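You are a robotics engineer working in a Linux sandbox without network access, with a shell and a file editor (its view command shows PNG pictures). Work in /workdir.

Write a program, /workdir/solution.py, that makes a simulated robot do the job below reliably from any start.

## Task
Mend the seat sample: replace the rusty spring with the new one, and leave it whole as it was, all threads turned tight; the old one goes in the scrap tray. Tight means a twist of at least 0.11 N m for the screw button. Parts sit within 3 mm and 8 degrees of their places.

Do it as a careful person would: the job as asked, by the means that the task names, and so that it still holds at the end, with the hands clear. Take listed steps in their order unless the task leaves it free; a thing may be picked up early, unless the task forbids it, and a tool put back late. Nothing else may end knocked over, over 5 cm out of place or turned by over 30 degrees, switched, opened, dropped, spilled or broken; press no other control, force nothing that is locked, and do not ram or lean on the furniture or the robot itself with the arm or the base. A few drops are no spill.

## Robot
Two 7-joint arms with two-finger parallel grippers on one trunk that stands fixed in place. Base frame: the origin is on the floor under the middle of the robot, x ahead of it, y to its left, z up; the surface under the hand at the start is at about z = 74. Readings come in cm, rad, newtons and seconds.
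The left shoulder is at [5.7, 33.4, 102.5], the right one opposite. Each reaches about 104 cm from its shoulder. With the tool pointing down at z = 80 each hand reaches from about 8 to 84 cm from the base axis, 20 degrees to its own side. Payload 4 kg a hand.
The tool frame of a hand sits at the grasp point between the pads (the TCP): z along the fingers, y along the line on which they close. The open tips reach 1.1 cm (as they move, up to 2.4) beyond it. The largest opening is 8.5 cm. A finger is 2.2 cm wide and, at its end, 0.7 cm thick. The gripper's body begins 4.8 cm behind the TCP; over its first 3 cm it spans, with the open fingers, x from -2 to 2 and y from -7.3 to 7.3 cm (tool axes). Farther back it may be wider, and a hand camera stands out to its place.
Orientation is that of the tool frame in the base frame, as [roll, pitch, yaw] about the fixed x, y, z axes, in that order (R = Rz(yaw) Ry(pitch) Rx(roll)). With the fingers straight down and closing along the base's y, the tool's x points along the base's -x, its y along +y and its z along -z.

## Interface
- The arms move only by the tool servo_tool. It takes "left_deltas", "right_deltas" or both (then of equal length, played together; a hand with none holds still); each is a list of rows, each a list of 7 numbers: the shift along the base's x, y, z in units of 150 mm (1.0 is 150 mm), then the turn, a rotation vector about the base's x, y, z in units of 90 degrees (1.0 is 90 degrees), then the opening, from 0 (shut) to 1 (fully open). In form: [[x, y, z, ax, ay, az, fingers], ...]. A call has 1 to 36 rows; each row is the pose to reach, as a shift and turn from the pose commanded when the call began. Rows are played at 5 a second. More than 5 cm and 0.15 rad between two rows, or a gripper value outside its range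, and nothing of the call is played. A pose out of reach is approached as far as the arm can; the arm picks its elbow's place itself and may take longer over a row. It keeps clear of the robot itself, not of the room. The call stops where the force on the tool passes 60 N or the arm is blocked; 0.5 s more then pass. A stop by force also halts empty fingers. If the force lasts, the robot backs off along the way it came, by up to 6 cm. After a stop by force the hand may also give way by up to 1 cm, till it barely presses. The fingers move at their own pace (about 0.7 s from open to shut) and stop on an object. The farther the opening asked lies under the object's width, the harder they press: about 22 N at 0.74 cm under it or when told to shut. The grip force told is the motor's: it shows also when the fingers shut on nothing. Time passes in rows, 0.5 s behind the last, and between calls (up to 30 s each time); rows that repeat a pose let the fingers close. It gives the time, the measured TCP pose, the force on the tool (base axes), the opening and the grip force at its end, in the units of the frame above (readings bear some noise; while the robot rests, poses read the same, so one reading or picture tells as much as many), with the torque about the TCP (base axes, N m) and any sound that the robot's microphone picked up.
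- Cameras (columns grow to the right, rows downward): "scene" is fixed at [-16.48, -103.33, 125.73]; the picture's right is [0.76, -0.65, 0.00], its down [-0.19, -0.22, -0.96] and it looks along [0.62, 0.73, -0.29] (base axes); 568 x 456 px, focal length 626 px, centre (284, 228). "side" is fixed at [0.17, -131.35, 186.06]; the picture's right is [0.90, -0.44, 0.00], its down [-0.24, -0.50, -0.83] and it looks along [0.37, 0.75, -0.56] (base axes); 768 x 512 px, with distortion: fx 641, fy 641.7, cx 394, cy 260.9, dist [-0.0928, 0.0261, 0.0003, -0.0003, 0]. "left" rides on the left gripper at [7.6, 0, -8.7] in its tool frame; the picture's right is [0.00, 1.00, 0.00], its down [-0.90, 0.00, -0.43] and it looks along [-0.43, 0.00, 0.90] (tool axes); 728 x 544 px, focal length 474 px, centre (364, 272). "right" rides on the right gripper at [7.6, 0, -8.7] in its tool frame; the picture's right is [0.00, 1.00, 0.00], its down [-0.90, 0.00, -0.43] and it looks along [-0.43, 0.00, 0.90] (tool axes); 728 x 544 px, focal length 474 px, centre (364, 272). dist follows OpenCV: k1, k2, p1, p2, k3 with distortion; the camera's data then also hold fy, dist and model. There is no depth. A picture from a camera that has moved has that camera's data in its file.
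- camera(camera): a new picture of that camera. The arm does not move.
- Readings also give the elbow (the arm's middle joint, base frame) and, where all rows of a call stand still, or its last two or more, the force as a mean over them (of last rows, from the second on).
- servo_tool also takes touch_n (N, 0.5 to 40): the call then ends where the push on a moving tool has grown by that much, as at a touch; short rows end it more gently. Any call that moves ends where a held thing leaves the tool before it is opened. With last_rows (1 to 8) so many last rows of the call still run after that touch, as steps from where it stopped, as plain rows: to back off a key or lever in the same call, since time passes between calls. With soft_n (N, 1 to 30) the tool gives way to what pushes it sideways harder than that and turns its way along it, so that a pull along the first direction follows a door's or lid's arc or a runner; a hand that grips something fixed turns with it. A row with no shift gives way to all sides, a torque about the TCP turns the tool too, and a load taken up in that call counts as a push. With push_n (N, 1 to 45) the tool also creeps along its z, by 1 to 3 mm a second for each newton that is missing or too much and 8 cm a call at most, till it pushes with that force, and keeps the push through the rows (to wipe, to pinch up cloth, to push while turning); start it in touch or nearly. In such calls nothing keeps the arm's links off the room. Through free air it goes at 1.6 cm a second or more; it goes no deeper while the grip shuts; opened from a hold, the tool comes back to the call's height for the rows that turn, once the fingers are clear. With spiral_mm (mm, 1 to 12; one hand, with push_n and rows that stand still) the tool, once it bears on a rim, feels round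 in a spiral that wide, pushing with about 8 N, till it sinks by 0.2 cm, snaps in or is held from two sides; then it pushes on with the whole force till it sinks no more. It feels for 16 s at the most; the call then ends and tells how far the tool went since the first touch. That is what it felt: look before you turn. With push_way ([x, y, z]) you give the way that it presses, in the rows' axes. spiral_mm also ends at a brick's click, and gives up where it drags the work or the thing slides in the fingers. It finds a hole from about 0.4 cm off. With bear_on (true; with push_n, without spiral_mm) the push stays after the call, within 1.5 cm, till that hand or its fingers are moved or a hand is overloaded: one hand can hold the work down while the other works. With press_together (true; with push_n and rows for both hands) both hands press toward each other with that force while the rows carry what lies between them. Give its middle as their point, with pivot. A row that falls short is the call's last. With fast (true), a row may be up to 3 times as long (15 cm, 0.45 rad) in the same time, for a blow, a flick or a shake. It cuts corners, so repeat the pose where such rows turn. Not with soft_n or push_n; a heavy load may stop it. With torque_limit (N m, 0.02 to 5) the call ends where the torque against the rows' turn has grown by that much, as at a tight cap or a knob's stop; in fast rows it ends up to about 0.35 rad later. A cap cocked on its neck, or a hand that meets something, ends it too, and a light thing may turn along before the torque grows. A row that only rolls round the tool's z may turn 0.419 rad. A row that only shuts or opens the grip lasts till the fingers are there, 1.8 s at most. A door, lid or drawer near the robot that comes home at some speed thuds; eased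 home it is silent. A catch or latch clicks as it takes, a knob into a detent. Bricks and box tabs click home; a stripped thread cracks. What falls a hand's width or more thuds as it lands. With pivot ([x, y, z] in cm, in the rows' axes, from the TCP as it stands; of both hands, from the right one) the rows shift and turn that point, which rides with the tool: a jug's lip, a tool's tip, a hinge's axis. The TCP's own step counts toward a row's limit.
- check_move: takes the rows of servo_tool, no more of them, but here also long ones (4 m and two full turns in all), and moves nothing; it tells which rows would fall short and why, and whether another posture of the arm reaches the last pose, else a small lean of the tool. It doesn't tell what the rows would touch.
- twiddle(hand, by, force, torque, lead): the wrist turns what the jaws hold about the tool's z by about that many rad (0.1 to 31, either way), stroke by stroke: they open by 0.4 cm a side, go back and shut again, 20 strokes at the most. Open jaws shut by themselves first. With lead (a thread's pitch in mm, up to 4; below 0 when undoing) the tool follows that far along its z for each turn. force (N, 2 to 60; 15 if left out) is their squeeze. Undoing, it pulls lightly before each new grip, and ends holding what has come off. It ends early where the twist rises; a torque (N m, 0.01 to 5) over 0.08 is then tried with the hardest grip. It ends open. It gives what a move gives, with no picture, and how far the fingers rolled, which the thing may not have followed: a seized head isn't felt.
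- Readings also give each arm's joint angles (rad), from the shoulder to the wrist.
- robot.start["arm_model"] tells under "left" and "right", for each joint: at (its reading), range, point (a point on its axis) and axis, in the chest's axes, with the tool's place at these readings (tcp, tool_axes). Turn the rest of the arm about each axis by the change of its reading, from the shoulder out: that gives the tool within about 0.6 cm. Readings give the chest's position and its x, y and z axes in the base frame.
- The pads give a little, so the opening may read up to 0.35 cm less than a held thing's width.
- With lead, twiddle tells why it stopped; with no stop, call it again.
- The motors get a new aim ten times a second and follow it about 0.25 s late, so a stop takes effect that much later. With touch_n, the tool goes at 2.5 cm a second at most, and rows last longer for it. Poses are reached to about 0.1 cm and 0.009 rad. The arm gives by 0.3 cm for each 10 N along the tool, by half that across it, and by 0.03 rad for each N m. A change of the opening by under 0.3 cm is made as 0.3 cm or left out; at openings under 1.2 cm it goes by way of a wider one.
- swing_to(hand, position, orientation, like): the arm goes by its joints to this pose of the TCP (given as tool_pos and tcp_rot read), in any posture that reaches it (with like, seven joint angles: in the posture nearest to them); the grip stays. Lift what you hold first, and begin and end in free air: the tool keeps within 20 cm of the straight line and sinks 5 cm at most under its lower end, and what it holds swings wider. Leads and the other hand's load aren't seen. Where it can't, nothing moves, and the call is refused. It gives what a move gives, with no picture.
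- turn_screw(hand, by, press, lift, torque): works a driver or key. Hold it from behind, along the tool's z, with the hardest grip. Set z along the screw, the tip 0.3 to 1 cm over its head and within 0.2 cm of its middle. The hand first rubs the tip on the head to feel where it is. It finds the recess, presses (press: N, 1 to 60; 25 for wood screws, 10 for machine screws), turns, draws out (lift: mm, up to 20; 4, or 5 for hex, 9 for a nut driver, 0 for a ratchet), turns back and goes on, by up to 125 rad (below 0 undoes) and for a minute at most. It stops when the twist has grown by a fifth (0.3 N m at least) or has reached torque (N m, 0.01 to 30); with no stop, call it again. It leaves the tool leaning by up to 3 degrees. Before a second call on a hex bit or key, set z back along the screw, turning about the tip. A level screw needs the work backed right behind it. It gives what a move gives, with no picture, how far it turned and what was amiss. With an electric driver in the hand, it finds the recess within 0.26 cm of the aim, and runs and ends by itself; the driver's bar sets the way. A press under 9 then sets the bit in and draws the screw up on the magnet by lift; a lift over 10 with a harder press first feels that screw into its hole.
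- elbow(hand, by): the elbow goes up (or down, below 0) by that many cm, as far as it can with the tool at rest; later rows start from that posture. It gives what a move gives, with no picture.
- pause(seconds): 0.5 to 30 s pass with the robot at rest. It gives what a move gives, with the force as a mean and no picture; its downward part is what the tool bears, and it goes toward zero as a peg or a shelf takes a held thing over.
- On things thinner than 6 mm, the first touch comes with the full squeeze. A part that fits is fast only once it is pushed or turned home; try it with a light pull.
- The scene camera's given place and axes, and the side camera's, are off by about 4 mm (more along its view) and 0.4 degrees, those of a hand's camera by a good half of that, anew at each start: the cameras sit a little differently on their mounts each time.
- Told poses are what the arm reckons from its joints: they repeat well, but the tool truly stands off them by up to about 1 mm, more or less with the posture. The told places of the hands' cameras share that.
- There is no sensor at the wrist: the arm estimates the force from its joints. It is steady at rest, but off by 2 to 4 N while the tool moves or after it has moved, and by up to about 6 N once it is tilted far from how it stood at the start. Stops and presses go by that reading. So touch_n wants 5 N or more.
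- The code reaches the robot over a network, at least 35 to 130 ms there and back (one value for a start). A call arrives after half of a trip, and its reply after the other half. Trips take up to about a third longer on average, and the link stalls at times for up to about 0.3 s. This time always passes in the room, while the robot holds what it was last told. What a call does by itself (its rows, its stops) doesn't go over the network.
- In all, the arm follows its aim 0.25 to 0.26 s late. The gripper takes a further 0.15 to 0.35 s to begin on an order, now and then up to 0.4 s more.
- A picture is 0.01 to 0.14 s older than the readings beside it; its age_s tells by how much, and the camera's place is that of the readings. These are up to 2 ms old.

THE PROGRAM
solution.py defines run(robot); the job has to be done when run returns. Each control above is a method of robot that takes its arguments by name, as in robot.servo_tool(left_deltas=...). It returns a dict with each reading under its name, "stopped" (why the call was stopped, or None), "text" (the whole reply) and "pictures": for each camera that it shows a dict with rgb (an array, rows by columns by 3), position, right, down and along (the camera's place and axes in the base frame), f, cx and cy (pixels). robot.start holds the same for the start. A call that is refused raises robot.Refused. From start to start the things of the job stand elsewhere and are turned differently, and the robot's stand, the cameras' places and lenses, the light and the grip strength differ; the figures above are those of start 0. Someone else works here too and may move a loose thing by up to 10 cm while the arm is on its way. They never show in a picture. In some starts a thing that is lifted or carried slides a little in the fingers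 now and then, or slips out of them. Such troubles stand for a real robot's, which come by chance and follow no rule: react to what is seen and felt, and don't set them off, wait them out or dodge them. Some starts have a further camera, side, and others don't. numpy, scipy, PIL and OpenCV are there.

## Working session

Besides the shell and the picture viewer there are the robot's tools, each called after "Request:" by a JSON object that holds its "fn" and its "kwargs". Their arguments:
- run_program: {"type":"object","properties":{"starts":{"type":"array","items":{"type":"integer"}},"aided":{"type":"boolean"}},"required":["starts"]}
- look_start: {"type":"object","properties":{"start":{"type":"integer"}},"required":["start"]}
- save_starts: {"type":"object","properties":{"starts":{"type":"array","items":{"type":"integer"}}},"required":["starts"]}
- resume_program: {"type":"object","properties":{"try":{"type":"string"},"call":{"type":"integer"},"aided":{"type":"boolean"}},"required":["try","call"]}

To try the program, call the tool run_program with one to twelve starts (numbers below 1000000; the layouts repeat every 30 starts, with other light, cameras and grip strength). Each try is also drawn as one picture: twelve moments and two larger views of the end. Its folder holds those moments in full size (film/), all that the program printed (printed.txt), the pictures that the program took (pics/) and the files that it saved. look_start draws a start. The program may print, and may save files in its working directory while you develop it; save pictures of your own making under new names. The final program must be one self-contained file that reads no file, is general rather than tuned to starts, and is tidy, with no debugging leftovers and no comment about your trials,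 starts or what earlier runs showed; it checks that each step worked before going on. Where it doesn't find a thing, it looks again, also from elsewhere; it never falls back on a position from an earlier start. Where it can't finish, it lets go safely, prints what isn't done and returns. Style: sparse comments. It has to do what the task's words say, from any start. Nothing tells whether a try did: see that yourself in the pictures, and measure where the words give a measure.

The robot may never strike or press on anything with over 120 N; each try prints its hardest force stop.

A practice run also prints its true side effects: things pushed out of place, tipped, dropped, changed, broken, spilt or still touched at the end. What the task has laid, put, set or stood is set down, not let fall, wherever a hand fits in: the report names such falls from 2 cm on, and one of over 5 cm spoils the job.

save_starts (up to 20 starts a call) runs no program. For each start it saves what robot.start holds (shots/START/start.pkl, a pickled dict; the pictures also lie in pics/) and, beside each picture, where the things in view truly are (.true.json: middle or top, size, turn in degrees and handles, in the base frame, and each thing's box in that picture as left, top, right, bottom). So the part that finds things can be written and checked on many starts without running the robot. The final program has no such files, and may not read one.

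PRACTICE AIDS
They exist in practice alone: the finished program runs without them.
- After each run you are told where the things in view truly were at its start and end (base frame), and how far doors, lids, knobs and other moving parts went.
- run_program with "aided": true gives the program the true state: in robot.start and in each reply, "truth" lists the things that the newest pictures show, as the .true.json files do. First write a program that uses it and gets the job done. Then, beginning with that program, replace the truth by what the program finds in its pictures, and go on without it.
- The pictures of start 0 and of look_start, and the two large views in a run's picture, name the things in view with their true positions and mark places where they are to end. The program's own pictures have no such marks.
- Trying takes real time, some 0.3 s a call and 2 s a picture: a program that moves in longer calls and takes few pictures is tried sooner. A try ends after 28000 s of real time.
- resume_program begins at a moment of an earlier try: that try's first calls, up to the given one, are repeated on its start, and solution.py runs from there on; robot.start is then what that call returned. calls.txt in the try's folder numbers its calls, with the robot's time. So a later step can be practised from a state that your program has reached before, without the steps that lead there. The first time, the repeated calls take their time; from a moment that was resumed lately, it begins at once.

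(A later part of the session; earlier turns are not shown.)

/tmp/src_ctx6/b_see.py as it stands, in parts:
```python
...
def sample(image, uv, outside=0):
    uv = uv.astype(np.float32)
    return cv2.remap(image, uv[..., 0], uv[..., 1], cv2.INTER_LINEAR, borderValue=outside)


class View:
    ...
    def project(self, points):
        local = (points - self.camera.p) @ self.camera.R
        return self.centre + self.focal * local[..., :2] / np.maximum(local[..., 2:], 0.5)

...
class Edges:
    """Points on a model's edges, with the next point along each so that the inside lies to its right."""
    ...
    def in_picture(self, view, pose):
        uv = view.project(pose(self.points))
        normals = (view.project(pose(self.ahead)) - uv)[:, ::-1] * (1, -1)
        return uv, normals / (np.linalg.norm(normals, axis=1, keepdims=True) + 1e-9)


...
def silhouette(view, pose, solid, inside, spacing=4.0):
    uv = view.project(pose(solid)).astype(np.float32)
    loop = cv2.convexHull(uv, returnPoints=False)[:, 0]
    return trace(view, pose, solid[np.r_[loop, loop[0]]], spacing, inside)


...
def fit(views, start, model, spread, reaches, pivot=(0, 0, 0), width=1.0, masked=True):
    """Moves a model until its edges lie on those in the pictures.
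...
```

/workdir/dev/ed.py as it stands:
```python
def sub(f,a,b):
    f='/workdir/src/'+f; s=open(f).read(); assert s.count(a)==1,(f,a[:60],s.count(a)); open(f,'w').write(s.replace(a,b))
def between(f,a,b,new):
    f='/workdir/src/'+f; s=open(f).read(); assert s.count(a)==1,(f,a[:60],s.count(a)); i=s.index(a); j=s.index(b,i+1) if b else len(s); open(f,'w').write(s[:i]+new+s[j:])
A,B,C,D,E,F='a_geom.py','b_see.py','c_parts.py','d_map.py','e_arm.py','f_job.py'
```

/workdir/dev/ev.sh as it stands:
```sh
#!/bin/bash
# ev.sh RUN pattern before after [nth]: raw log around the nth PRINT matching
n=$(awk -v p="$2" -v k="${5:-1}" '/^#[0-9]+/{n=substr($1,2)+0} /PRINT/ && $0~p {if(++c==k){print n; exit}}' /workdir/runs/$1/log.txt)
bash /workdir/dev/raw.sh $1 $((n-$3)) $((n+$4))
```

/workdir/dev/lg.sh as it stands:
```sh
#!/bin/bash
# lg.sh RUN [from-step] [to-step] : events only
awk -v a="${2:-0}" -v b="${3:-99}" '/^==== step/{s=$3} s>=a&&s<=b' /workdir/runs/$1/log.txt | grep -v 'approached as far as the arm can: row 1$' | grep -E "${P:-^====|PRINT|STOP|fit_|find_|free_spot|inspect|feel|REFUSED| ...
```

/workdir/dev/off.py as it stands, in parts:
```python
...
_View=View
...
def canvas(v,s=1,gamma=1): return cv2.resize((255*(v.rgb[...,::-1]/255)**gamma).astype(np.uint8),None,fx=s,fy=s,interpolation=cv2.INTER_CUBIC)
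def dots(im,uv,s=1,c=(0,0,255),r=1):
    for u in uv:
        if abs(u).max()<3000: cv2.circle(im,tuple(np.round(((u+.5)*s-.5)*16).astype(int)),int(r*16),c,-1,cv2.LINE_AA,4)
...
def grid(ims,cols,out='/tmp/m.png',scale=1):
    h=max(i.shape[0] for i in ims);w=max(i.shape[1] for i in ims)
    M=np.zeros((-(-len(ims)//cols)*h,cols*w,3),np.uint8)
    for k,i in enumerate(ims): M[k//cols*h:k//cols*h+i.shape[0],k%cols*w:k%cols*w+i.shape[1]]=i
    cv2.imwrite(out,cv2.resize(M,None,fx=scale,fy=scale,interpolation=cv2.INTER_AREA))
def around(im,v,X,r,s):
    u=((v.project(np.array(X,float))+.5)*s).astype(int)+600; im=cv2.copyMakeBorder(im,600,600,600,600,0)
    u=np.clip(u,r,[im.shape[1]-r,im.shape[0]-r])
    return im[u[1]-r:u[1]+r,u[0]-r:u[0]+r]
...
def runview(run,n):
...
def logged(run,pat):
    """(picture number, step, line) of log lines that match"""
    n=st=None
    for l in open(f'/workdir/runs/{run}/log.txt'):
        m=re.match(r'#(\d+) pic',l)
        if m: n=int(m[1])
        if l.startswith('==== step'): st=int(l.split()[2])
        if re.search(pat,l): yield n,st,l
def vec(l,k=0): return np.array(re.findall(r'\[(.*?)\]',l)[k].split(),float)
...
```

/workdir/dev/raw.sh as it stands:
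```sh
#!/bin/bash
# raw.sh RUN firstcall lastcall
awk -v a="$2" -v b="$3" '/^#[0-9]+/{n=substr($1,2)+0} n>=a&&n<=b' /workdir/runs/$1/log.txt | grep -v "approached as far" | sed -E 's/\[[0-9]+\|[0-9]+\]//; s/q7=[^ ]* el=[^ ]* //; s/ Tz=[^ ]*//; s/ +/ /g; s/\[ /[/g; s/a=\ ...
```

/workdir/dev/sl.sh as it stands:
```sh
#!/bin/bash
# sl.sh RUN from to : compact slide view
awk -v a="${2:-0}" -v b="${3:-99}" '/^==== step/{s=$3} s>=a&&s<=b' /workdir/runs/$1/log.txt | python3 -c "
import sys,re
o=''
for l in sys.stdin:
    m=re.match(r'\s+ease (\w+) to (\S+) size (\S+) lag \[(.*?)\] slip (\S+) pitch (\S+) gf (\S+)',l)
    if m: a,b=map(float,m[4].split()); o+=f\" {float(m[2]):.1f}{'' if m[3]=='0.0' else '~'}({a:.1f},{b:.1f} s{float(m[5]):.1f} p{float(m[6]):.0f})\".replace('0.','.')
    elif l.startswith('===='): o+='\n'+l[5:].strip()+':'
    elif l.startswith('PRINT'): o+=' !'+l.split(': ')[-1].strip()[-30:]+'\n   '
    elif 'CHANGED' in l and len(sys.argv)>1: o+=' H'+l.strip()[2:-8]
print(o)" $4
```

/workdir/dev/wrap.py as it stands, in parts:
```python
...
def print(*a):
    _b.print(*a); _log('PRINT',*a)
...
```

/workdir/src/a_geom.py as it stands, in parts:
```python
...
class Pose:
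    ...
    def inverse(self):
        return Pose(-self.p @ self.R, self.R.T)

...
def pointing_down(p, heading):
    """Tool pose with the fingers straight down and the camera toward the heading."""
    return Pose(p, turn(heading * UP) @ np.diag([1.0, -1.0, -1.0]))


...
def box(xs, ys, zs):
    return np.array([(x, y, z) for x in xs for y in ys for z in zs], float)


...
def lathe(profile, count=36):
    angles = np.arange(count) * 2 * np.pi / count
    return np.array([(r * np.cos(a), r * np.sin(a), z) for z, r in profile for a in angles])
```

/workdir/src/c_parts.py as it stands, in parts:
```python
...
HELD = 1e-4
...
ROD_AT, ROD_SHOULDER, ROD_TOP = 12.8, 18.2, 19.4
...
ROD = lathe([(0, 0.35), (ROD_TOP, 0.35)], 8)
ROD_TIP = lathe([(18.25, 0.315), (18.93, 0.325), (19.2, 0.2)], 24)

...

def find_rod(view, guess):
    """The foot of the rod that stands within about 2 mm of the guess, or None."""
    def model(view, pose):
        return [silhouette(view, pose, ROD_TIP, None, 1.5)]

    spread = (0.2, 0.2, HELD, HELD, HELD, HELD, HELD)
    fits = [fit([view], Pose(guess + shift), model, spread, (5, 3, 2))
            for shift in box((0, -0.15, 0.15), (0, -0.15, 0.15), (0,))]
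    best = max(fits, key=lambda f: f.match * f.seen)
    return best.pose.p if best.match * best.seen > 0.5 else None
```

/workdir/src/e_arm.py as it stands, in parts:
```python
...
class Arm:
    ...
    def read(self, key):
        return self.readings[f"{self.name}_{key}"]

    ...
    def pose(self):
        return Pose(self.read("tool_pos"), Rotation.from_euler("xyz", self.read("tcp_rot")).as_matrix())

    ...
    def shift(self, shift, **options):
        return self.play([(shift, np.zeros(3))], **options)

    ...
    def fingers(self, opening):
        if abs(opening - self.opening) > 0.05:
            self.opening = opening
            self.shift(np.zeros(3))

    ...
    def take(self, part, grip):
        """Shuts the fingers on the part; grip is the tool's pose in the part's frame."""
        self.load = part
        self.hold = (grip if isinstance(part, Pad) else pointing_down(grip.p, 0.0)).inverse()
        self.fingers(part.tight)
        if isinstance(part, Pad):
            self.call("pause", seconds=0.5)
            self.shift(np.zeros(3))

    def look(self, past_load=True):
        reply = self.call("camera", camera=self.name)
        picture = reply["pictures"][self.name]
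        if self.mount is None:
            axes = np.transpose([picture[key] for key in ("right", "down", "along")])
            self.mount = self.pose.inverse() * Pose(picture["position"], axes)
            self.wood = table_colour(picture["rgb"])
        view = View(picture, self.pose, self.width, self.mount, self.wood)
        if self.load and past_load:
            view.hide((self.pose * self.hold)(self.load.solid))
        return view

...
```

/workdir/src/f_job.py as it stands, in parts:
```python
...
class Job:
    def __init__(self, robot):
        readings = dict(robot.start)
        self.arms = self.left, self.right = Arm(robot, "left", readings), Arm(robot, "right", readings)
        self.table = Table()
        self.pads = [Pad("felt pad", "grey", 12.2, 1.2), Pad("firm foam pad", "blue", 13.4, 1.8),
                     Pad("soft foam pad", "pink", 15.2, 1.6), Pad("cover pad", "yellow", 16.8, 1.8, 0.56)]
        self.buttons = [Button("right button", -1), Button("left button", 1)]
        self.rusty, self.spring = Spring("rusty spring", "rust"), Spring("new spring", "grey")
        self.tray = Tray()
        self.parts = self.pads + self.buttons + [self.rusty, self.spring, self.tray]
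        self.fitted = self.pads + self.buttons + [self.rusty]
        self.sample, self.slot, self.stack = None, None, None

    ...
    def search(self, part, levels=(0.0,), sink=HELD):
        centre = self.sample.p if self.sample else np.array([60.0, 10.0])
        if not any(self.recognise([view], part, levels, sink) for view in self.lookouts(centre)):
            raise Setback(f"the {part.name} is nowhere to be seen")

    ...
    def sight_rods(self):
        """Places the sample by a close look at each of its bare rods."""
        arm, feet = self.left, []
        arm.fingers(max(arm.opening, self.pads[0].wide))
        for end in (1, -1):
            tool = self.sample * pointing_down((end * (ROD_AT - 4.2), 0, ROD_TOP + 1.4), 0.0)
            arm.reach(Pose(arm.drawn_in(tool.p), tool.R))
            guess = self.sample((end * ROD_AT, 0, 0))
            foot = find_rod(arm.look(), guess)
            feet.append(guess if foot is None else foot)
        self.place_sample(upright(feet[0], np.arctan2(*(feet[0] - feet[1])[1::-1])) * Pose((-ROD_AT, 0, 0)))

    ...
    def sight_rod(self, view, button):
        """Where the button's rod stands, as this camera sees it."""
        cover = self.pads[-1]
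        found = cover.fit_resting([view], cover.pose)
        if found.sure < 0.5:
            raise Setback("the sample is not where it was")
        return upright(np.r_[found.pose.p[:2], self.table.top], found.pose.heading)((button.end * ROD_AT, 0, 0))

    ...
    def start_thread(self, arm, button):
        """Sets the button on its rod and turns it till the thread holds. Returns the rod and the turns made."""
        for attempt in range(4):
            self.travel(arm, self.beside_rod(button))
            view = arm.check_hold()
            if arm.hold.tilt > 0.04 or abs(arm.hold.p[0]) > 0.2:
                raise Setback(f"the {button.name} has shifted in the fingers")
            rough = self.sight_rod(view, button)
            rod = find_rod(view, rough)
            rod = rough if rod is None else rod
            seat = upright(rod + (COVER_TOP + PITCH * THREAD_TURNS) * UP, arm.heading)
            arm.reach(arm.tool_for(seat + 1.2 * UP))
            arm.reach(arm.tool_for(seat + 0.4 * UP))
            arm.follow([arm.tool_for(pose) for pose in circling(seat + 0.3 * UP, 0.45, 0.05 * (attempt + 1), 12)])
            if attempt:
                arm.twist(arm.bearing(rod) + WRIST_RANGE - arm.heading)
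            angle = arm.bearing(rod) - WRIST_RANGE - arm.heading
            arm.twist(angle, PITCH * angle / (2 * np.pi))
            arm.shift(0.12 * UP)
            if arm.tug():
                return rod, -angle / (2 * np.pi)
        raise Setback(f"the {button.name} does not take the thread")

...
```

```bash
cd /workdir; cat > /tmp/g.py <<'E'
import re,glob,collections
rows=[]
for r in sorted(glob.glob('/workdir/runs/02[01]_*')):
    L=[l for l in open(r+'/log.txt') if l[0]=='#' or l.startswith(('PRINT','===='))]; st=0
    for i,l in enumerate(L):
        if l.startswith('===='): st=int(l.split()[2])
        if ' pause ' in l and st not in(3,12):
            f=lambda l:(float(re.search(r' w=(\S+)',l)[1]),float(re.search(r'gf=(\S+)',l)[1]),'STOP' in l,float(re.search(r'-> \[.*?(\S+) *\]',l)[1])) if ' w=' in l else (0,0,0,0)
            s=[f(x) for x in L[i-2:i+3]]
            lost=any('not in the hand' in x or 'met some' in x for x in L[i:i+6])
            rows.append((r[-11:],st,s,lost))
print(len(rows))
cls=collections.Counter()
for r,st,s,lost in rows:
    key=(s[1][2],s[3][2],lost); cls[key]+=1
    if lost or s[3][2] or min(s[3][1],s[2][1])<2.5: print(r,st,' | '.join(f"{w:.2f} {g:.1f}{'S' if t else ''}" for w,g,t,z in s[1:]),'dz %.2f'%(s[3][3]-s[0][3]),'LOST' if lost else '')
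print(cls)
import numpy as np
for name,sts in(('felt',(6,9)),('firm',(5,10)),('soft',(4,11))):
  for k in sts:
    a=np.array([(s[3][0],s[3][1],s[3][3]-s[0][3],s[1][2]) for r,st,s,lost in rows if st==k and not lost and '021' in r]); print(name,k,len(a),a.mean(0).round(2),a.std(0).round(2))
E
python3 /tmp/g.py
```

```text
124
020_start17 4 4.96 2.6 | 4.96 2.2 | 4.96 2.1 | 4.96 1.8 dz 0.07 
020_start17 5 4.96 2.4 | 4.96 2.7 | 4.96 2.2 | 4.96 1.9 dz 0.07 
020_start17 10 4.96 2.6 | 5.01 3.2 | 5.01 2.4 | 4.96 1.7 dz 0.05 
020_start17 11 4.96 2.6 | 4.96 2.5 | 4.96 1.9 | 4.96 1.7 dz 0.03 
021_start31 11 4.90 2.6 | 4.90 2.4 | 4.90 2.9 | 4.82 2.6 dz 0.08 
021_start35 5 4.80 5.2S | 5.48 2.0 | 4.84 6.3S | 4.84 3.0 dz -0.04 
021_start35 10 4.84 6.2S | 5.04 6.1 | 4.84 6.1S | 4.76 0.1S dz -0.05 LOST
021_start35 10 4.88 6.6S | 5.32 9.8 | 4.80 4.9S | 4.92 8.0S dz -0.05 LOST
021_start35 11 4.76 5.2S | 4.80 5.5 | 4.84 5.8S | 4.72 0.0S dz -0.01 LOST
021_start37 4 4.85 3.1 | 4.85 2.6 | 4.85 2.3 | 4.85 2.9 dz 0.07 
021_start37 5 4.88 3.0 | 4.88 2.4 | 4.88 3.5 | 4.85 3.0 dz 0.10 
021_start45 9 5.11 3.1S | 4.88 0.3 | 4.84 1.3 | 4.68 0.1 dz 0.06 LOST
021_start46 9 4.80 8.7 | 4.68 0.1 | 4.88 5.8 | 4.88 5.4 dz -0.01 
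021_start46 10 4.80 3.6 | 4.72 15.8 | 4.84 3.0S | 4.84 2.6 dz -0.05 
Counter({(False, False, False): 115, (True, False, False): 3, (True, True, True): 3, (True, True, False): 1, (True, False, True): 1, (False, True, False): 1})
felt 6 13 [4.88 6.03 0.11 0.08] [0.07 1.18 0.05 0.27]
felt 9 11 [4.88 6.23 0.11 0.  ] [0.08 1.46 0.05 0.  ]
firm 5 12 [4.82 3.63 0.07 0.08] [0.08 0.9  0.05 0.28]
firm 10 19 [4.81 3.72 0.07 0.11] [0.09 0.63 0.05 0.31]
soft 4 14 [4.82 3.03 0.06 0.  ] [0.06 0.48 0.06 0.  ]
soft 11 10 [4.81 3.25 0.1  0.  ] [0.09 0.7  0.09 0.  ]
```

```bash
cd /workdir
sl(){ bash dev/sl.sh $1 $2 $3 | sed -E 's/step [0-9]+ (take off|put back) the //; s/ (foam )?pad at call//; s/ s-?\.[012]//g; s/ p-?0\)/)/g; s/-\.0/.0/g'; }; sl 021_start41 10 10 | cut -c1-330; sl 021_start44 10 10| cut -c1-330; P='inspect|  T (firm|seat)|fit_(resting|between) firm' bash dev/lg.sh 021_start41 9 10 | sed -E 's/ +/ /g; s/ foam pad//' | awk '!/T firm/ || NR<12' | head -22 | cut -c1-120
```

```text
firm 475: 18.9(-.3,.2 p-1) 18.4(-.2,.2 p-2) 17.8~(-.5,.4 p-3) 17.8~(-.6,.5 s.3 p-6) 17.8~(-.7,.5 s.3 p-6) 17.8~(-.5,.6 s.3 p-9) !rm foam pad sticks on the rods
    18.6~(.0,-.1 s.3 p-8) 19.9~(1.0,-1.3 s.4 p-3) 18.9(-.6,.5 p-3) 18.9~(-.4,.6 p-5) 18.9~(-.5,.4 p-7) 18.9~(-.7,.6 p-10) !rm foam pad sticks on the rods
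    18.6~(-.4,.4 p-11) 19.9~(.3,-.5 p-10) 18.9(-.5,.5 p-2) 18.9~(-.6,.5 p-5) 18.9~(-.4,.5 p-7) 18.9~(-.5,.4 s.3 p-9) !rm foam pad sticks on the rods
    18.6~(-.1,.1 s.3 p-10) 19.9~(.1,.0 s.3 p-9) 18.9(-.4,.6 p-2) 18.9~(-.8,.5 p-5) 18.9~(-.4,.5 p-7) 18.9~(-.5,.5 s.3 p-9) !rm foam pad sticks on the rods
    18.6~(-.5,.6 p-12) 19.9~(-.1,.1 p-13) 18.9(-.4,.5 p-2) 18.9~(-.5,.5 p-5) 18.9~(-.6,.5 p-7) 18.9~(-.6,.5 p-9) !rm foam pad sticks on the rods
    18.6~(-.7,.8 p-13) 19.9~(-.2,.3 p-14) 18.9(-.3,.5 p-1) 18.9~(-.5,.5 p-4) 18.9~(-.7,.5 p-6) 18.9~(-.7,.6 p-9) !rm foam pad sticks on the rods
    18.6~(-.1,.1 p-10) 19.9~(.4,-.3 p-8) !ton; screw on the right button
   

firm 507: 18.9(-.3,.3 p-1) 18.9~(-.3,.3 p-2) 18.9~(-.5,.4 p-4) 18.9~(-.6,.5 p-6) !rm foam pad sticks on the rods
    18.6~(-.7,.8 p-10) 19.9~(-.3,.1 p-11) 18.9(-.3,.5 p-1) 18.9~(-.3,.4 p-3) 18.9~(-.6,.4 p-5) 18.9~(-.8,.5 s.3 p-8) !rm foam pad sticks on the rods
    18.6~(-.8,.7 p-11) 19.9~(-.6,.7 s.3 p-14) 18.9(-.3,.4 s.5 p-1) 18.9~(-.3,.3 s.5 p-2) 18.9~(-.3,.4 s.4 p-4) 18.9~(-.6,.5 s.5 p-6) !rm foam pad sticks on the rods
    18.6~(-.7,.6 s.5 p-9) 19.9~(-.5,.5 s.5 p-11) 18.9(.0,-.1 p1) 18.4(-.2,.1) 17.8~(-.2,.3 p-1) 17.2(-.6,.3 s.3 p-3) 17.2~(-.3,.2 s.4 p-4) 16.4(-.6,.5 s.5 p-6) 16.4~(-.3,.3 s.5 p-8) 16.4~(-.5,.3 s.6 p-9) 15.5(-.3,.3 s.7 p-11) 14.6(.2,.2 s.6 p-10) 13.7(-.5,.4 s.7 p-12) 13.7~(-.3,.2 s.7 p-13)
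 inspect [60.56 13.48 73.97] h=90.14 tilt=0.00
 fit_resting firm [61.02 40.01 77.37] h=-0.07 tilt=0.00 moved=[-0.01 0.04 0. ] m=0.92/0.75 s=1.00
 fit_resting firm [56.65 39.61 73.97] h=-0.07 tilt=0.00 moved=[ 0.15 0.11 -0. ] m=0.49/0.44 s=1.00
 fit_resting firm [61.07 39.6 73.97] h=-0.03 tilt=0.00 moved=[0.57 0.1 0. ] m=0.53/0.51 s=1.00
 fit_resting firm [52.73 39.62 73.97] h=-0.09 tilt=0.00 moved=[ 0.23 0.12 -0. ] m=0.42/0.12 s=0.87
 fit_resting firm [64.41 39.6 73.97] h=-0.02 tilt=0.00 moved=[-0.09 0.1 -0. ] m=0.44/0.11 s=0.84
 fit_resting firm [61.02 40.01 77.37] h=-0.07 tilt=0.00 moved=[0.52 0.01 0. ] m=0.92/0.75 s=1.00
 fit_resting firm [64.33 40.01 77.37] h=-0.04 tilt=0.00 moved=[-0.17 0.01 0. ] m=0.89/0.27 s=0.83
 fit_resting firm [56.82 40.02 77.37] h=-0.09 tilt=0.00 moved=[0.32 0.02 0. ] m=0.81/0.15 s=0.85
 fit_resting firm [68.75 40. 77.37] h=-0.03 tilt=0.00 moved=[ 0.25 0. -0. ] m=0.88/0.34 s=0.71
 fit_between firm [61.02 39.97 77.37] h=0.04 tilt=0.00 moved=[-0. -0.04 -0. ] m=1.00
 fit_resting firm [60.27 40.07 77.37] h=-0.69 tilt=0.00 moved=[-0.73 0.07 -0. ] m=0.97/0.89 s=1.00
 fit_resting firm [60.28 40.06 77.37] h=-0.70 tilt=0.00 moved=[ 0.01 -0.01 -0. ] m=0.93/0.76 s=1.00
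 fit_resting firm [58.72 40.52 73.97] h=-0.70 tilt=0.00 moved=[-0.28 0.02 0. ] m=0.43/0.11 s=1.00
 fit_resting firm [55.85 39.69 73.97] h=-0.68 tilt=0.00 moved=[ 0.85 -0.31 -0. ] m=0.49/0.44 s=1.00
 fit_resting firm [62.89 40.05 73.97] h=1.59 tilt=0.00 moved=[-0.11 0.05 0. ] m=0.14/0.07 s=0.86
 fit_resting firm [51.31 39.75 73.97] h=-0.73 tilt=0.00 moved=[ 0.31 -0.25 -0. ] m=0.40/0.10 s=0.86
 fit_resting firm [60.28 40.06 77.37] h=-0.70 tilt=0.00 moved=[ 0.28 0.06 -0. ] m=0.93/0.76 s=1.00
 fit_resting firm [64.25 40.01 77.37] h=-0.67 tilt=0.00 moved=[ 0.25 0.01 -0. ] m=0.89/0.32 s=0.81
 fit_resting firm [56.36 40.11 77.37] h=-0.73 tilt=0.00 moved=[0.36 0.11 0. ] m=0.81/0.17 s=0.86
 fit_resting firm [68.03 39.96 77.37] h=-0.66 tilt=0.00 moved=[ 0.03 -0.04 0. ] m=0.88/0.35 s=0.71
 fit_between firm [60.28 40.06 77.37] h=-0.60 tilt=0.00 moved=[ 0. 0. -0.] m=1.00
```

```bash
cd /workdir; export V='^#[0-9]+ pic|T spring|T rusty|find_rod|hangs|T edge|T seat'; for s in 38 48; do W=150 bash dev/ev.sh 021_start$s 'not between' 7 4; echo; done
```

```text
#599 l n=2 d=[-0.01 -0.02 4.7 ] o=7.0 -> [55.48 4.94 99.49] h=1.57 F=[0.4, -0.2, 0.7] w=7.0 gf=0.1 
#600 l n=10 d=[-0.5 34.09 -0.01] a=[-0. -0. 1.05] o=7.0 -> [55.05 38.89 99.44] h=2.62 F=[0.2, 0.0, 0.6] w=7.0 gf=0.0 
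#601 l n=4 d=[-0.02 0.02 -12.85] o=7.0 -> [54.95 38.93 86.58] h=2.62 F=[1.3, 0.2, 0.6] w=7.0 gf=0.0 
 fit_resting left button [54.99 38.95 73.95] h=150.00 tilt=0.00 moved=[0.01 -0.02 0. ] m=0.88/0.86 s=1.00
#603 l n=1 d=[0. 0. 0.] o=4.6 -> [54.95 38.93 86.6 ] h=2.62 F=[1.2, 0.3, 0.7] w=4.61 gf=0.1 
#604 l n=3 d=[0.02 -0. -7.31] o=4.6 -> [54.99 38.93 79.25] h=2.62 F=[-0.3, -1.2, 0.5] w=4.61 gf=0.1 
#605 l n=6 d=[-0. 0. -2.68] o=4.6 {t12.0} -> [55.02 38.96 76.59] h=2.62 F=[0.1, -1.1, 1.2] w=4.61 gf=0.1 
 T screw button (47.1, 41.9, 74.9) -12.0 0 74.0
 fit_resting left button [54.99 38.95 73.95] h=150.00 tilt=0.00 moved=[0. 0. 0.] m=0.00/0.00 s=1.00
PRINT Trying to screw on the left button: the left button is not between the fingers
#607 l n=3 d=[-0.01 -0. 10. ] o=4.6 -> [54.97 39. 86.6 ] h=2.62 F=[0.1, -0.9, 0.3] w=4.61 gf=0.1 
 fit_resting left button [54.99 38.95 73.95] h=150.00 tilt=0.00 moved=[0. 0. 0.] m=0.00/0.00 s=1.00
 fit_resting left button [47.12 41.92 73.95] h=150.00 tilt=0.00 moved=[0.62 -0.08 0. ] m=1.00/0.97 s=0.57
#609 l n=4 d=[-0.01 0.04 12.85] o=4.6 -> [54.93 39. 99.51] h=2.62 F=[-0.2, -0.4, -0.4] w=4.61 gf=0.2 
#610 l n=3 d=[-7.84 2.92 -0.02] o=4.6 -> [47.1 41.94 99.44] h=2.62 F=[0.0, -0.6, 0.2] w=4.61 gf=0.0 

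#639 l n=1 d=[-1.06 0.59 3.02] o=7.0 -> [64.33 0.56 99.48] h=1.57 F=[1.4, -0.1, -1.1] w=7.0 gf=0.1 
#640 l n=9 d=[-14.29 27.46 0. ] o=7.0 -> [50.08 27.98 99.46] h=1.57 F=[-0.8, -0.3, -0.3] w=7.0 gf=0.0 
#641 l n=4 d=[-0.02 0.01 -12.84] o=7.0 -> [50.03 28.02 86.58] h=1.57 F=[1.3, -0.3, 1.6] w=7.0 gf=0.1 
 fit_resting left button [49.95 27.96 73.99] h=150.00 tilt=0.00 moved=[-0.07 -0.04 0. ] m=0.94/0.90 s=1.00
#643 l n=1 d=[0. 0. 0.] o=4.6 -> [50.02 28.01 86.59] h=1.57 F=[1.2, -0.3, 1.5] w=4.6 gf=0.0 
#644 l n=3 d=[-0.07 -0.04 -7.28] o=4.6 -> [49.9 27.92 79.29] h=1.57 F=[1.1, -0.4, 0.7] w=4.6 gf=0.0 
#645 l n=6 d=[0.02 0.01 -2.68] o=4.6 {t12.0} -> [49.98 27.94 76.61] h=1.57 F=[0.2, 1.0, 1.9] w=4.6 gf=0.1 
 T screw button (47.6, 23.4, 74.9) -2.0 0 74.0
 fit_resting left button [49.95 27.96 73.99] h=150.00 tilt=0.00 moved=[0. 0. 0.] m=0.00/0.00 s=1.00
PRINT Trying to screw on the left button: the left button is not between the fingers
#647 l n=3 d=[-0.01 0.01 10.01] o=4.6 -> [50.04 27.96 86.72] h=1.57 F=[0.7, -0.9, 0.1] w=4.6 gf=0.0 
 fit_resting left button [49.95 27.96 73.99] h=150.00 tilt=0.00 moved=[0. 0. 0.] m=0.00/0.00 s=1.00
 fit_resting left button [47.49 23.23 73.99] h=150.00 tilt=0.00 moved=[-0.01 -0.27 0. ] m=0.84/0.78 s=0.88
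 fit_resting left button [47.49 23.23 73.99] h=150.00 tilt=0.00 moved=[-0.01 -0.27 0. ] m=0.84/0.78 s=0.88
#649 l n=4 d=[0.06 -0. 12.82] o=4.6 -> [49.99 27.93 99.5 ] h=1.57 F=[1.1, 0.3, -0.7] w=4.6 gf=0.0 
#650 l n=5 d=[-2.53 -4.72 -0. ] a=[-0. 0. -0.52] o=4.6 -> [47.55 23.22 99.52] h=1.05 F=[1.8, 0.5, 0.2] w=4.6 gf=0.1 
```

```bash
cd /workdir; for s in 41 44; do P='inspect|find_rod|  T (felt|seat)|fit_resting felt' bash dev/lg.sh 021_start$s 9 9 | tail -6 | sed -E 's/ +/ /g'; P='  T (firm|seat)|  H |fit_held' bash dev/lg.sh 021_start$s 10 10 | head -7 | sed -E 's/ +/ /g'; done; cat > /tmp/t.py <<'E'
exec(open('dev/off.py').read())
ims=[]
for run in('021_start41','021_start44'):
    L=[(n,l) for n,st,l in logged(run,'find_rod') if st==9]
    for n,l in L[-2:]:
        v=runview(run,n); p=vec(l)
        if 'None' in l: print('none'); continue
        im=canvas(v,4); ims.append(around(im,v,p+(0,0,18.3),140,4))
        dots(im,v.project(silhouette(v,Pose(p),ROD_TIP,None,1.5).points+p),4); ims.append(around(im,v,p+(0,0,18.3),140,4))
grid(ims,4)
E
python3 /tmp/t.py
```

```text
 T felt pad (60.5, 13.4, 86.8) -90.0 0 86.2
 fit_resting felt pad [60.53 13.3 86.34] h=90.06 tilt=1.03 moved=[ 0.02 -0.17 0.17] m=1.00/0.98 s=1.00
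 fit_resting felt pad [60.51 13.29 86.17] h=89.97 tilt=0.00 moved=[ 0. -0.18 -0. ] m=0.96/0.96 s=1.00
 find_rod [60.53 26.28 73.97] moved=[ 0.01 0.19 -0. ]
 find_rod [60.59 0.71 73.97] moved=[0.08 0.22 0. ]
 inspect [60.56 13.48 73.97] h=90.14 tilt=0.00
 H firm foam pad [ 0.05 -0.05 1.44] tilt 0 
 T firm foam pad (60.5, 13.6, 96.2) -90.0 0 95.2
 fit_held firm foam pad hold=[ 0. -0. 2.52] rot=[-0. 0.22 0.18] world=[60.53 13.5 95.25] h=89.83 tilt=0.23 m=1.00 s=0.28
 T firm foam pad (60.6, 13.5, 93.8) -90.0 1 92.6
 fit_held firm foam pad hold=[-0.01 -0. 2.54] rot=[ 0. -0.9 0.35] world=[60.56 13.43 92.83] h=89.95 tilt=1.32 m=1.00 s=0.28
 T firm foam pad (60.5, 13.6, 93.3) -90.0 1 92.2
 fit_held firm foam pad hold=[-0.03 -0. 2.52] rot=[ 0. -1.8 0.49] world=[60.55 13.5 92.35] h=89.92 tilt=0.89 m=1.00 s=0.28
 fit_resting felt pad [60.5 12.08 86.18] h=89.90 tilt=0.00 moved=[0. 0.08 0. ] m=0.85/0.22 s=0.84
 fit_resting felt pad [60.48 4.29 86.18] h=89.87 tilt=0.00 moved=[-0.02 0.29 0. ] m=0.63/0.06 s=1.00
 fit_resting felt pad [60.51 16. 86.18] h=89.90 tilt=0.00 moved=[0.01 0. 0. ] m=0.87/0.12 s=0.72
 find_rod [60.53 21.4 73.98] moved=[ 0.01 0.03 -0. ]
 find_rod [60.62 -4.16 73.98] moved=[0.15 0.07 0. ]
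 inspect [60.57 8.6 73.98] h=90.21 tilt=0.00
 H firm foam pad [-0.13 -0.04 1.5 ] tilt 0 
 T firm foam pad (60.6, 8.4, 96.1) -89.0 0 95.2
 fit_held firm foam pad hold=[ 0. -0. 2.54] rot=[ 0. 0.27 -0.15] world=[60.6 8.54 95.17] h=90.67 tilt=0.43 m=0.98 s=0.29
 T firm foam pad (60.6, 8.4, 93.9) -90.0 2 92.5
 fit_held firm foam pad hold=[-0.02 -0.01 2.5 ] rot=[-0. -1.1 0.09] world=[60.6 8.51 92.88] h=89.81 tilt=1.28 m=0.95 s=0.28
 T firm foam pad (60.6, 8.5, 93.9) -90.0 2 92.5
 fit_held firm foam pad hold=[-0.03 -0.01 2.48] rot=[-0. -2.22 0.28] world=[60.6 8.59 92.91] h=90.14 tilt=1.46 m=0.98 s=0.28
```

View /tmp/m.png

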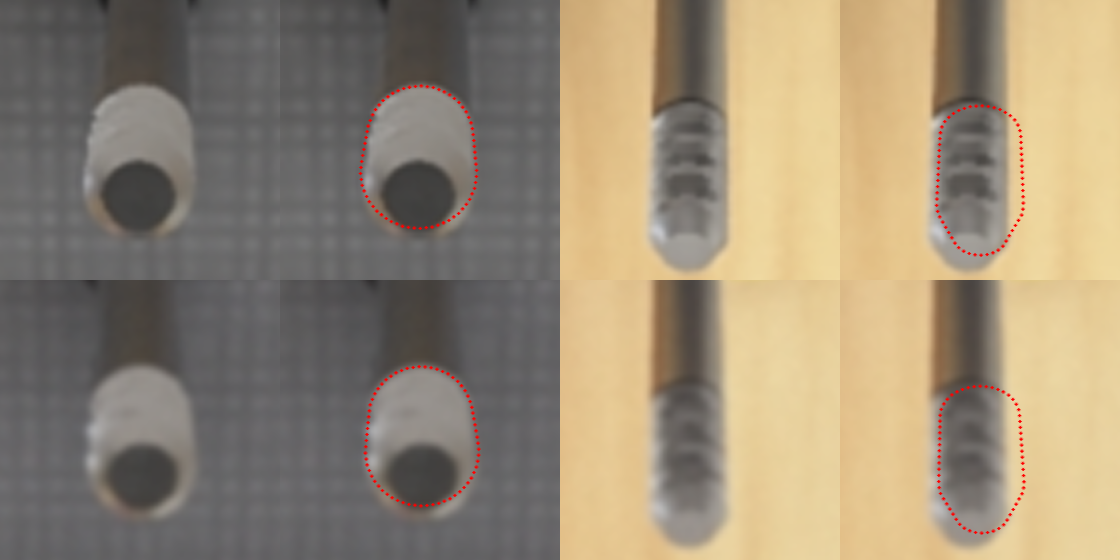

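```bash
cd /workdir; cat > /tmp/mk.py <<'E'
exec(open('dev/off.py').read())
D=[]
for r in sorted(glob.glob('runs/02[01]_*')):
    run=r[5:]; pend=[]; n=None
    for l in open(r+'/log.txt'):
        m=re.match(r'#(\d+) pic',l)
        if m: n=int(m[1])
        if l.startswith('==== step'): st=int(l.split()[2])
        if 'find_rod' in l and st<13:
            pend.append((n,None if 'find_rod None' in l else vec(l),None if 'find_rod None' in l else vec(l)-vec(l,1)))
        if l.startswith('FEEL'):
            felt=(vec(l,1),vec(l,2))
        if l.strip().startswith('inspect') and len(pend)==2:
            for k,(n_,p,g) in enumerate(pend):
                if p is None: print('none',run,n_); continue
                v=runview(run,n_); u=v.project(p+(0,0,18.3)); v.colour=None; v.glare=None; v.truth=None
                x0,y0=np.maximum(u-90,0).astype(int); v.rgb=v.rgb[y0:y0+180,x0:x0+180].copy(); v.open=v.open[y0:y0+180,x0:x0+180].copy(); v.centre=v.centre-(x0,y0)
                D.append(dict(run=run,n=n_,st=st,far=k,old=p,guess=g,felt=felt[k] if run<'021' and st<12 else None,v=v.__dict__))
            pend=[]
for d in D: d['v']={k:((x.p,x.R) if isinstance(x,Pose) else x) for k,x in d['v'].items()}
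pickle.dump(D,open('/tmp/rods.pkl','wb')); print(len(D))
E
python3 /tmp/mk.py | tail -5
cat > /tmp/b.py <<'E'
exec(open('dev/off.py').read())
D=pickle.load(open('/tmp/rods.pkl','rb'))
for d in D:
    v=_View.__new__(_View); v.__dict__.update(d['v']); v.camera=Pose(*v.camera); v.tool=Pose(*v.tool); d['v']=v
D=[d for d in D if d['st']<12]
def bench(f,name):
    for d in D: d['p']=f(d['v'],d['guess'])
    o=name
    for far in(0,1):
        S=[d for d in D if d['far']==far and d['p'] is not None]
        e=np.array([d['p'][0]-d['felt'][0] for d in S if d['felt'] is not None])
        med={r:np.median([d['p'] for d in S if d['run']==r],0) for r in {d['run'] for d in S}}
        q=np.array([d['p']-med[d['run']] for d in S if d['run']>'021'])
        o+=f" | far={far} none={sum(d['p'] is None for d in D if d['far']==far)} felt {e.mean():.3f}+-{e.std():.3f} max {abs(e).max():.3f} self {q[:,0].std():.3f} max {abs(q[:,0]).max():.3f} x {q[:,1].std():.3f}"
    pr=[(a['p']-b['p'])[1] for a,b in zip(D[::2],D[1::2]) if a['p'] is not None and b['p'] is not None]
    print(o,'span %.3f+-%.3f'%(np.mean(pr),np.std(pr)))
def make(profile,reaches,power,drop):
    TIP=lathe(profile,24)
    def f(view,guess):
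        def model(view,pose):
            e=silhouette(view,pose,TIP,None,1.5); k=e.points[:,2]>profile[0][0]+drop
            return [Edges(e.points[k],e.ahead[k],None)]
        e=model(view,Pose(guess))[0]; normals=e.in_picture(view,Pose(guess))[1]
        shifts=box(*[np.arange(-.3,.31,.015)]*2,(0,)); uv=view.project(guess+e.points+shifts[:,None]); root=np.sqrt(view.rgb)
        c=np.linalg.norm(sample(root,uv+1.2*normals)-sample(root,uv-1.2*normals),axis=2)**power
        start=guess+shifts[np.argmax(c.sum(1))]
        if not reaches: return start
        r=fit([view],Pose(start),model,(.1,.1,HELD,HELD,HELD,HELD,HELD),reaches)
        return r.pose.p if r.match*r.seen>.5 else None
    return f
if __name__=='__main__':
    bench(find_rod,'old')
    P0=[(18.25,.315),(18.93,.325),(19.2,.2)]; P1=[(17.0,.3),(18.25,.315),(18.93,.325),(19.2,.2)]; P2=[(17.0,.3),(18.25,.315),(19.0,.325),(19.35,.2)]
    for nm,P,dr in(('P0',P0,-1),('P1',P1,.01),('P2',P2,.01)):
        for re_ in((),(2,2)):
            for pw in(.5,1): bench(make(P,re_,pw,dr),f'{nm} {re_} {pw}')
E
python3 /tmp/b.py
```

```text
Traceback (most recent call last):
  File "/tmp/mk.py", line 18, in <module>
    D.append(dict(run=run,n=n_,st=st,far=k,old=p,guess=g,felt=felt[k] if run<'021' and st<12 else None,v=v.__dict__))
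                                                              ^^^^
NameError: name 'felt' is not defined
Traceback (most recent call last):
  File "/tmp/b.py", line 2, in <module>
    D=pickle.load(open('/tmp/rods.pkl','rb'))
                  ~~~~^^^^^^^^^^^^^^^^^^^^^^
FileNotFoundError: [Errno 2] No such file or directory: '/tmp/rods.pkl'
```

```bash
cd /workdir; sed -i "s/run=r\[5:\]; pend=\[\]; n=None/run=r[5:]; pend=[]; n=None; felt=None/; s/felt=felt\[k\] if run<'021' and st<12 else None/felt=felt and felt[k]/; s/^            pend=\[\]/            pend=[]; felt=None/" /tmp/mk.py; python3 /tmp/mk.py | tail -5; sed -i "s/d\['st'\]<12/3<d['st']<12/" /tmp/b.py; python3 /tmp/b.py | sed 's/0\./\./g'
```

```text
354
old | far=0 none=0 felt .000+-.024 max .058 self .015 max .053 x .015 | far=1 none=0 felt .008+-.029 max .070 self .027 max .120 x .056 span 25.703+-.055
P0 () .5 | far=0 none=0 felt .001+-.025 max .055 self .015 max .040 x .014 | far=1 none=0 felt .016+-.028 max .065 self .018 max .062 x .121 span 25.645+-.135
P0 () 1 | far=0 none=0 felt .001+-.025 max .055 self .015 max .040 x .015 | far=1 none=0 felt .014+-.029 max .065 self .017 max .055 x .111 span 25.625+-.145
P0 (2, 2) .5 | far=0 none=0 felt .000+-.024 max .058 self .015 max .053 x .013 | far=1 none=4 felt .005+-.031 max .075 self .020 max .072 x .106 span 25.651+-.119
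P0 (2, 2) 1 | far=0 none=0 felt -.000+-.024 max .058 self .015 max .053 x .015 | far=1 none=4 felt .005+-.031 max .076 self .019 max .068 x .101 span 25.629+-.133
P1 () .5 | far=0 none=0 felt .002+-.025 max .055 self .015 max .040 x .058 | far=1 none=0 felt .017+-.028 max .065 self .018 max .062 x .080 span 25.679+-.114
P1 () 1 | far=0 none=0 felt .002+-.024 max .055 self .023 max .075 x .112 | far=1 none=0 felt .018+-.028 max .080 self .018 max .062 x .093 span 25.706+-.154
P1 (2, 2) .5 | far=0 none=0 felt -.000+-.024 max .059 self .015 max .053 x .057 | far=1 none=0 felt .010+-.028 max .071 self .019 max .079 x .078 span 25.666+-.112
P1 (2, 2) 1 | far=0 none=0 felt -.001+-.024 max .059 self .022 max .071 x .115 | far=1 none=0 felt .010+-.028 max .071 self .019 max .079 x .091 span 25.694+-.154
P2 () .5 | far=0 none=0 felt .003+-.024 max .055 self .015 max .040 x .027 | far=1 none=0 felt .017+-.027 max .065 self .018 max .060 x .030 span 25.552+-.052
P2 () 1 | far=0 none=0 felt .005+-.026 max .080 self .018 max .075 x .085 | far=1 none=0 felt .017+-.028 max .080 self .019 max .062 x .064 span 25.563+-.094
P2 (2, 2) .5 | far=0 none=0 felt .001+-.024 max .061 self .015 max .055 x .023 | far=1 none=0 felt .006+-.028 max .070 self .020 max .071 x .029 span 25.535+-.046
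P2 (2, 2) 1 | far=0 none=0 felt .002+-.025 max .072 self .019 max .073 x .087 | far=1 none=0 felt .007+-.028 max .076 self .021 max .073 x .062 span 25.546+-.094
```

```bash
cd /workdir
cat > /tmp/p.py <<'E'
exec(open('dev/ed.py').read())
between(C,'def find_rod(view, guess):',None,'''def find_rod(view, guess):
    """The foot of the rod that stands within 3 mm of the guess: where its tip's outline has the most contrast."""
    edges = silhouette(view, Pose(guess), ROD_TIP, None, 1.5)
    normals = edges.in_picture(view, Pose(guess))[1]
    feet = guess + box(*[np.arange(-0.3, 0.31, 0.01)] * 2, (0,))
    uv, image = view.project(feet[:, None] + edges.points), np.sqrt(view.rgb)
    contrast = np.linalg.norm(sample(image, uv + 1.2 * normals) - sample(image, uv - 1.2 * normals), axis=2)
    return feet[np.argmax(np.sqrt(contrast).sum(1))]


''')
sub(F,'''            guess = self.sample((end * ROD_AT, 0, 0))
            foot = find_rod(arm.look(), guess)
            feet.append(guess if foot is None else foot)
''','''            feet.append(find_rod(arm.look(), self.sample((end * ROD_AT, 0, 0))))
''')
sub(F,'''            rough = self.sight_rod(view, button)
            rod = find_rod(view, rough)
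            rod = rough if rod is None else rod
''','''            rod = find_rod(view, self.sight_rod(view, button))
''')
between(E,'        self.load = part\n        self.hold = (grip','    def look(','''        self.fingers(part.tight)
        for _ in range(6):
            if not isinstance(part, Pad) or self.grips_calmly():
                break
            self.fingers(part.width + 0.5)
            self.fingers(part.tight)
        self.load = part
        self.hold = (grip if isinstance(part, Pad) else pointing_down(grip.p, 0.0)).inverse()

    def grips_calmly(self):
        """Foam can flutter between the fingers, and then they do not carry it."""
        calm, widths, forces = zip(*[(self.shift(np.zeros(3)), self.width, self.read("gripper_force"))
                                     for _ in range(4)][1:])
        return all(calm) and np.ptp(widths) < 0.1 and min(forces) > max(1.2, 0.5 * max(forces))

''')
E
python3 /tmp/p.py; tail -c 300 src/c_parts.py | cat -A | tail -4; head -c 100 src/d_map.py | cat -A | head -3
cat > /tmp/b2.py <<'E'
__name__='x'; exec(open('/tmp/b.py').read())
for P in([(18.25,.315),(18.93,.325),(19.2,.2)],[(18.25,.315),(19.0,.325),(19.35,.2)],[(18.25,.315),(19.0,.325),(19.3,.2)]):
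    ROD_TIP=lathe(P,24); bench(find_rod,'new'); e=[]
    for r in sorted(glob.glob('runs/021_*')):
        for n,st,l in logged(r[5:],'find_rod'):
            if st>12 and 'None' not in l:
                v=runview(r[5:],n); p=vec(l); g=p-vec(l,1); t=min([t['centre'] for t in v.truth if t['name']=='frame block'] or [[0,0,0]],key=lambda c:np.linalg.norm(c[:2]-p[:2])); q=find_rod(v,g); e.append(np.r_[(q-p)[:2],(q-g)[:2]])
    e=np.array(e); print(len(e),e.mean(0),e.std(0),abs(e).max(0))
E
python3 /tmp/b2.py | sed 's/0\./\./g'
```

```text
    contrast = np.linalg.norm(sample(image, uv + 1.2 * normals) - sample(image, uv - 1.2 * normals), axis=2)$
    return feet[np.argmax(np.sqrt(contrast).sum(1))]$
$
$
$
CELL, CORNER, HIGHEST = 0.5, np.array([15.0, -70.0]), 30$
CELLS = CORNER + CELL * np.stack(np.mgrid[new | far=0 none=0 felt .002+-.024 max .050 self .016 max .050 x .014 | far=1 none=0 felt .016+-.029 max .070 self .018 max .070 x .119 span 25.645+-.134
20 [-.024 -.002 -.062 -.026] [.044 .032 .05  .037] [.14 .09 .14 .09]
new | far=0 none=0 felt .002+-.025 max .050 self .015 max .050 x .016 | far=1 none=0 felt .015+-.027 max .070 self .019 max .070 x .041 span 25.539+-.049
20 [-.016 -.002 -.053 -.026] [.044 .032 .054 .038] [.14 .09 .14 .1 ]
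new | far=0 none=0 felt .002+-.025 max .050 self .015 max .050 x .016 | far=1 none=0 felt .015+-.027 max .070 self .018 max .060 x .044 span 25.592+-.068
20 [-.016 -.002 -.053 -.026] [.044 .032 .054 .038] [.14 .09 .14 .1 ]
```

```bash
cd /workdir; python3 - <<'E'
exec(open('dev/ed.py').read())
sub(C,'(18.93, 0.325), (19.2, 0.2)','(19.0, 0.325), (19.3, 0.2)')
f='/workdir/src/c_parts.py'; s=open(f).read().rstrip('\n')+'\n'; open(f,'w').write(s)
E
cat > /tmp/t.py <<'E'
exec(open('dev/off.py').read())
L=[]
for r in sorted(glob.glob('runs/021_*')):
    for n,st,l in logged(r[5:],'find_rod'):
        if st>12 and 'None' not in l:
            v=runview(r[5:],n); p=vec(l); g=p-vec(l,1); q=find_rod(v,g); im=canvas(v,5)
            for x,c in((p,(0,0,255)),(q,(0,200,0))): dots(im,v.project(silhouette(v,Pose(x),ROD_TIP,None,2).points+x),5,c)
            L.append((np.linalg.norm(p-q),around(im,v,p+(0,0,18.9),100,5),r,p,q))
L.sort(key=lambda t:-t[0]); grid([t[1] for t in L[:5]],5)
for t in L[:5]: print(t[2:])
E
python3 /tmp/t.py
```

```text
('runs/021_start32', array([55.5 , 26.24, 73.94]), array([55.36, 26.29, 73.94]))
('runs/021_start32', array([55.48,  0.62, 73.94]), array([55.39,  0.69, 73.94]))
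('runs/021_start49', array([60.47, -4.18, 73.94]), array([60.4 , -4.24, 73.94]))
('runs/021_start31', array([60.43, -4.23, 73.98]), array([60.41, -4.32, 73.98]))
('runs/021_start49', array([60.45, 21.28, 73.94]), array([60.37, 21.25, 73.94]))
```

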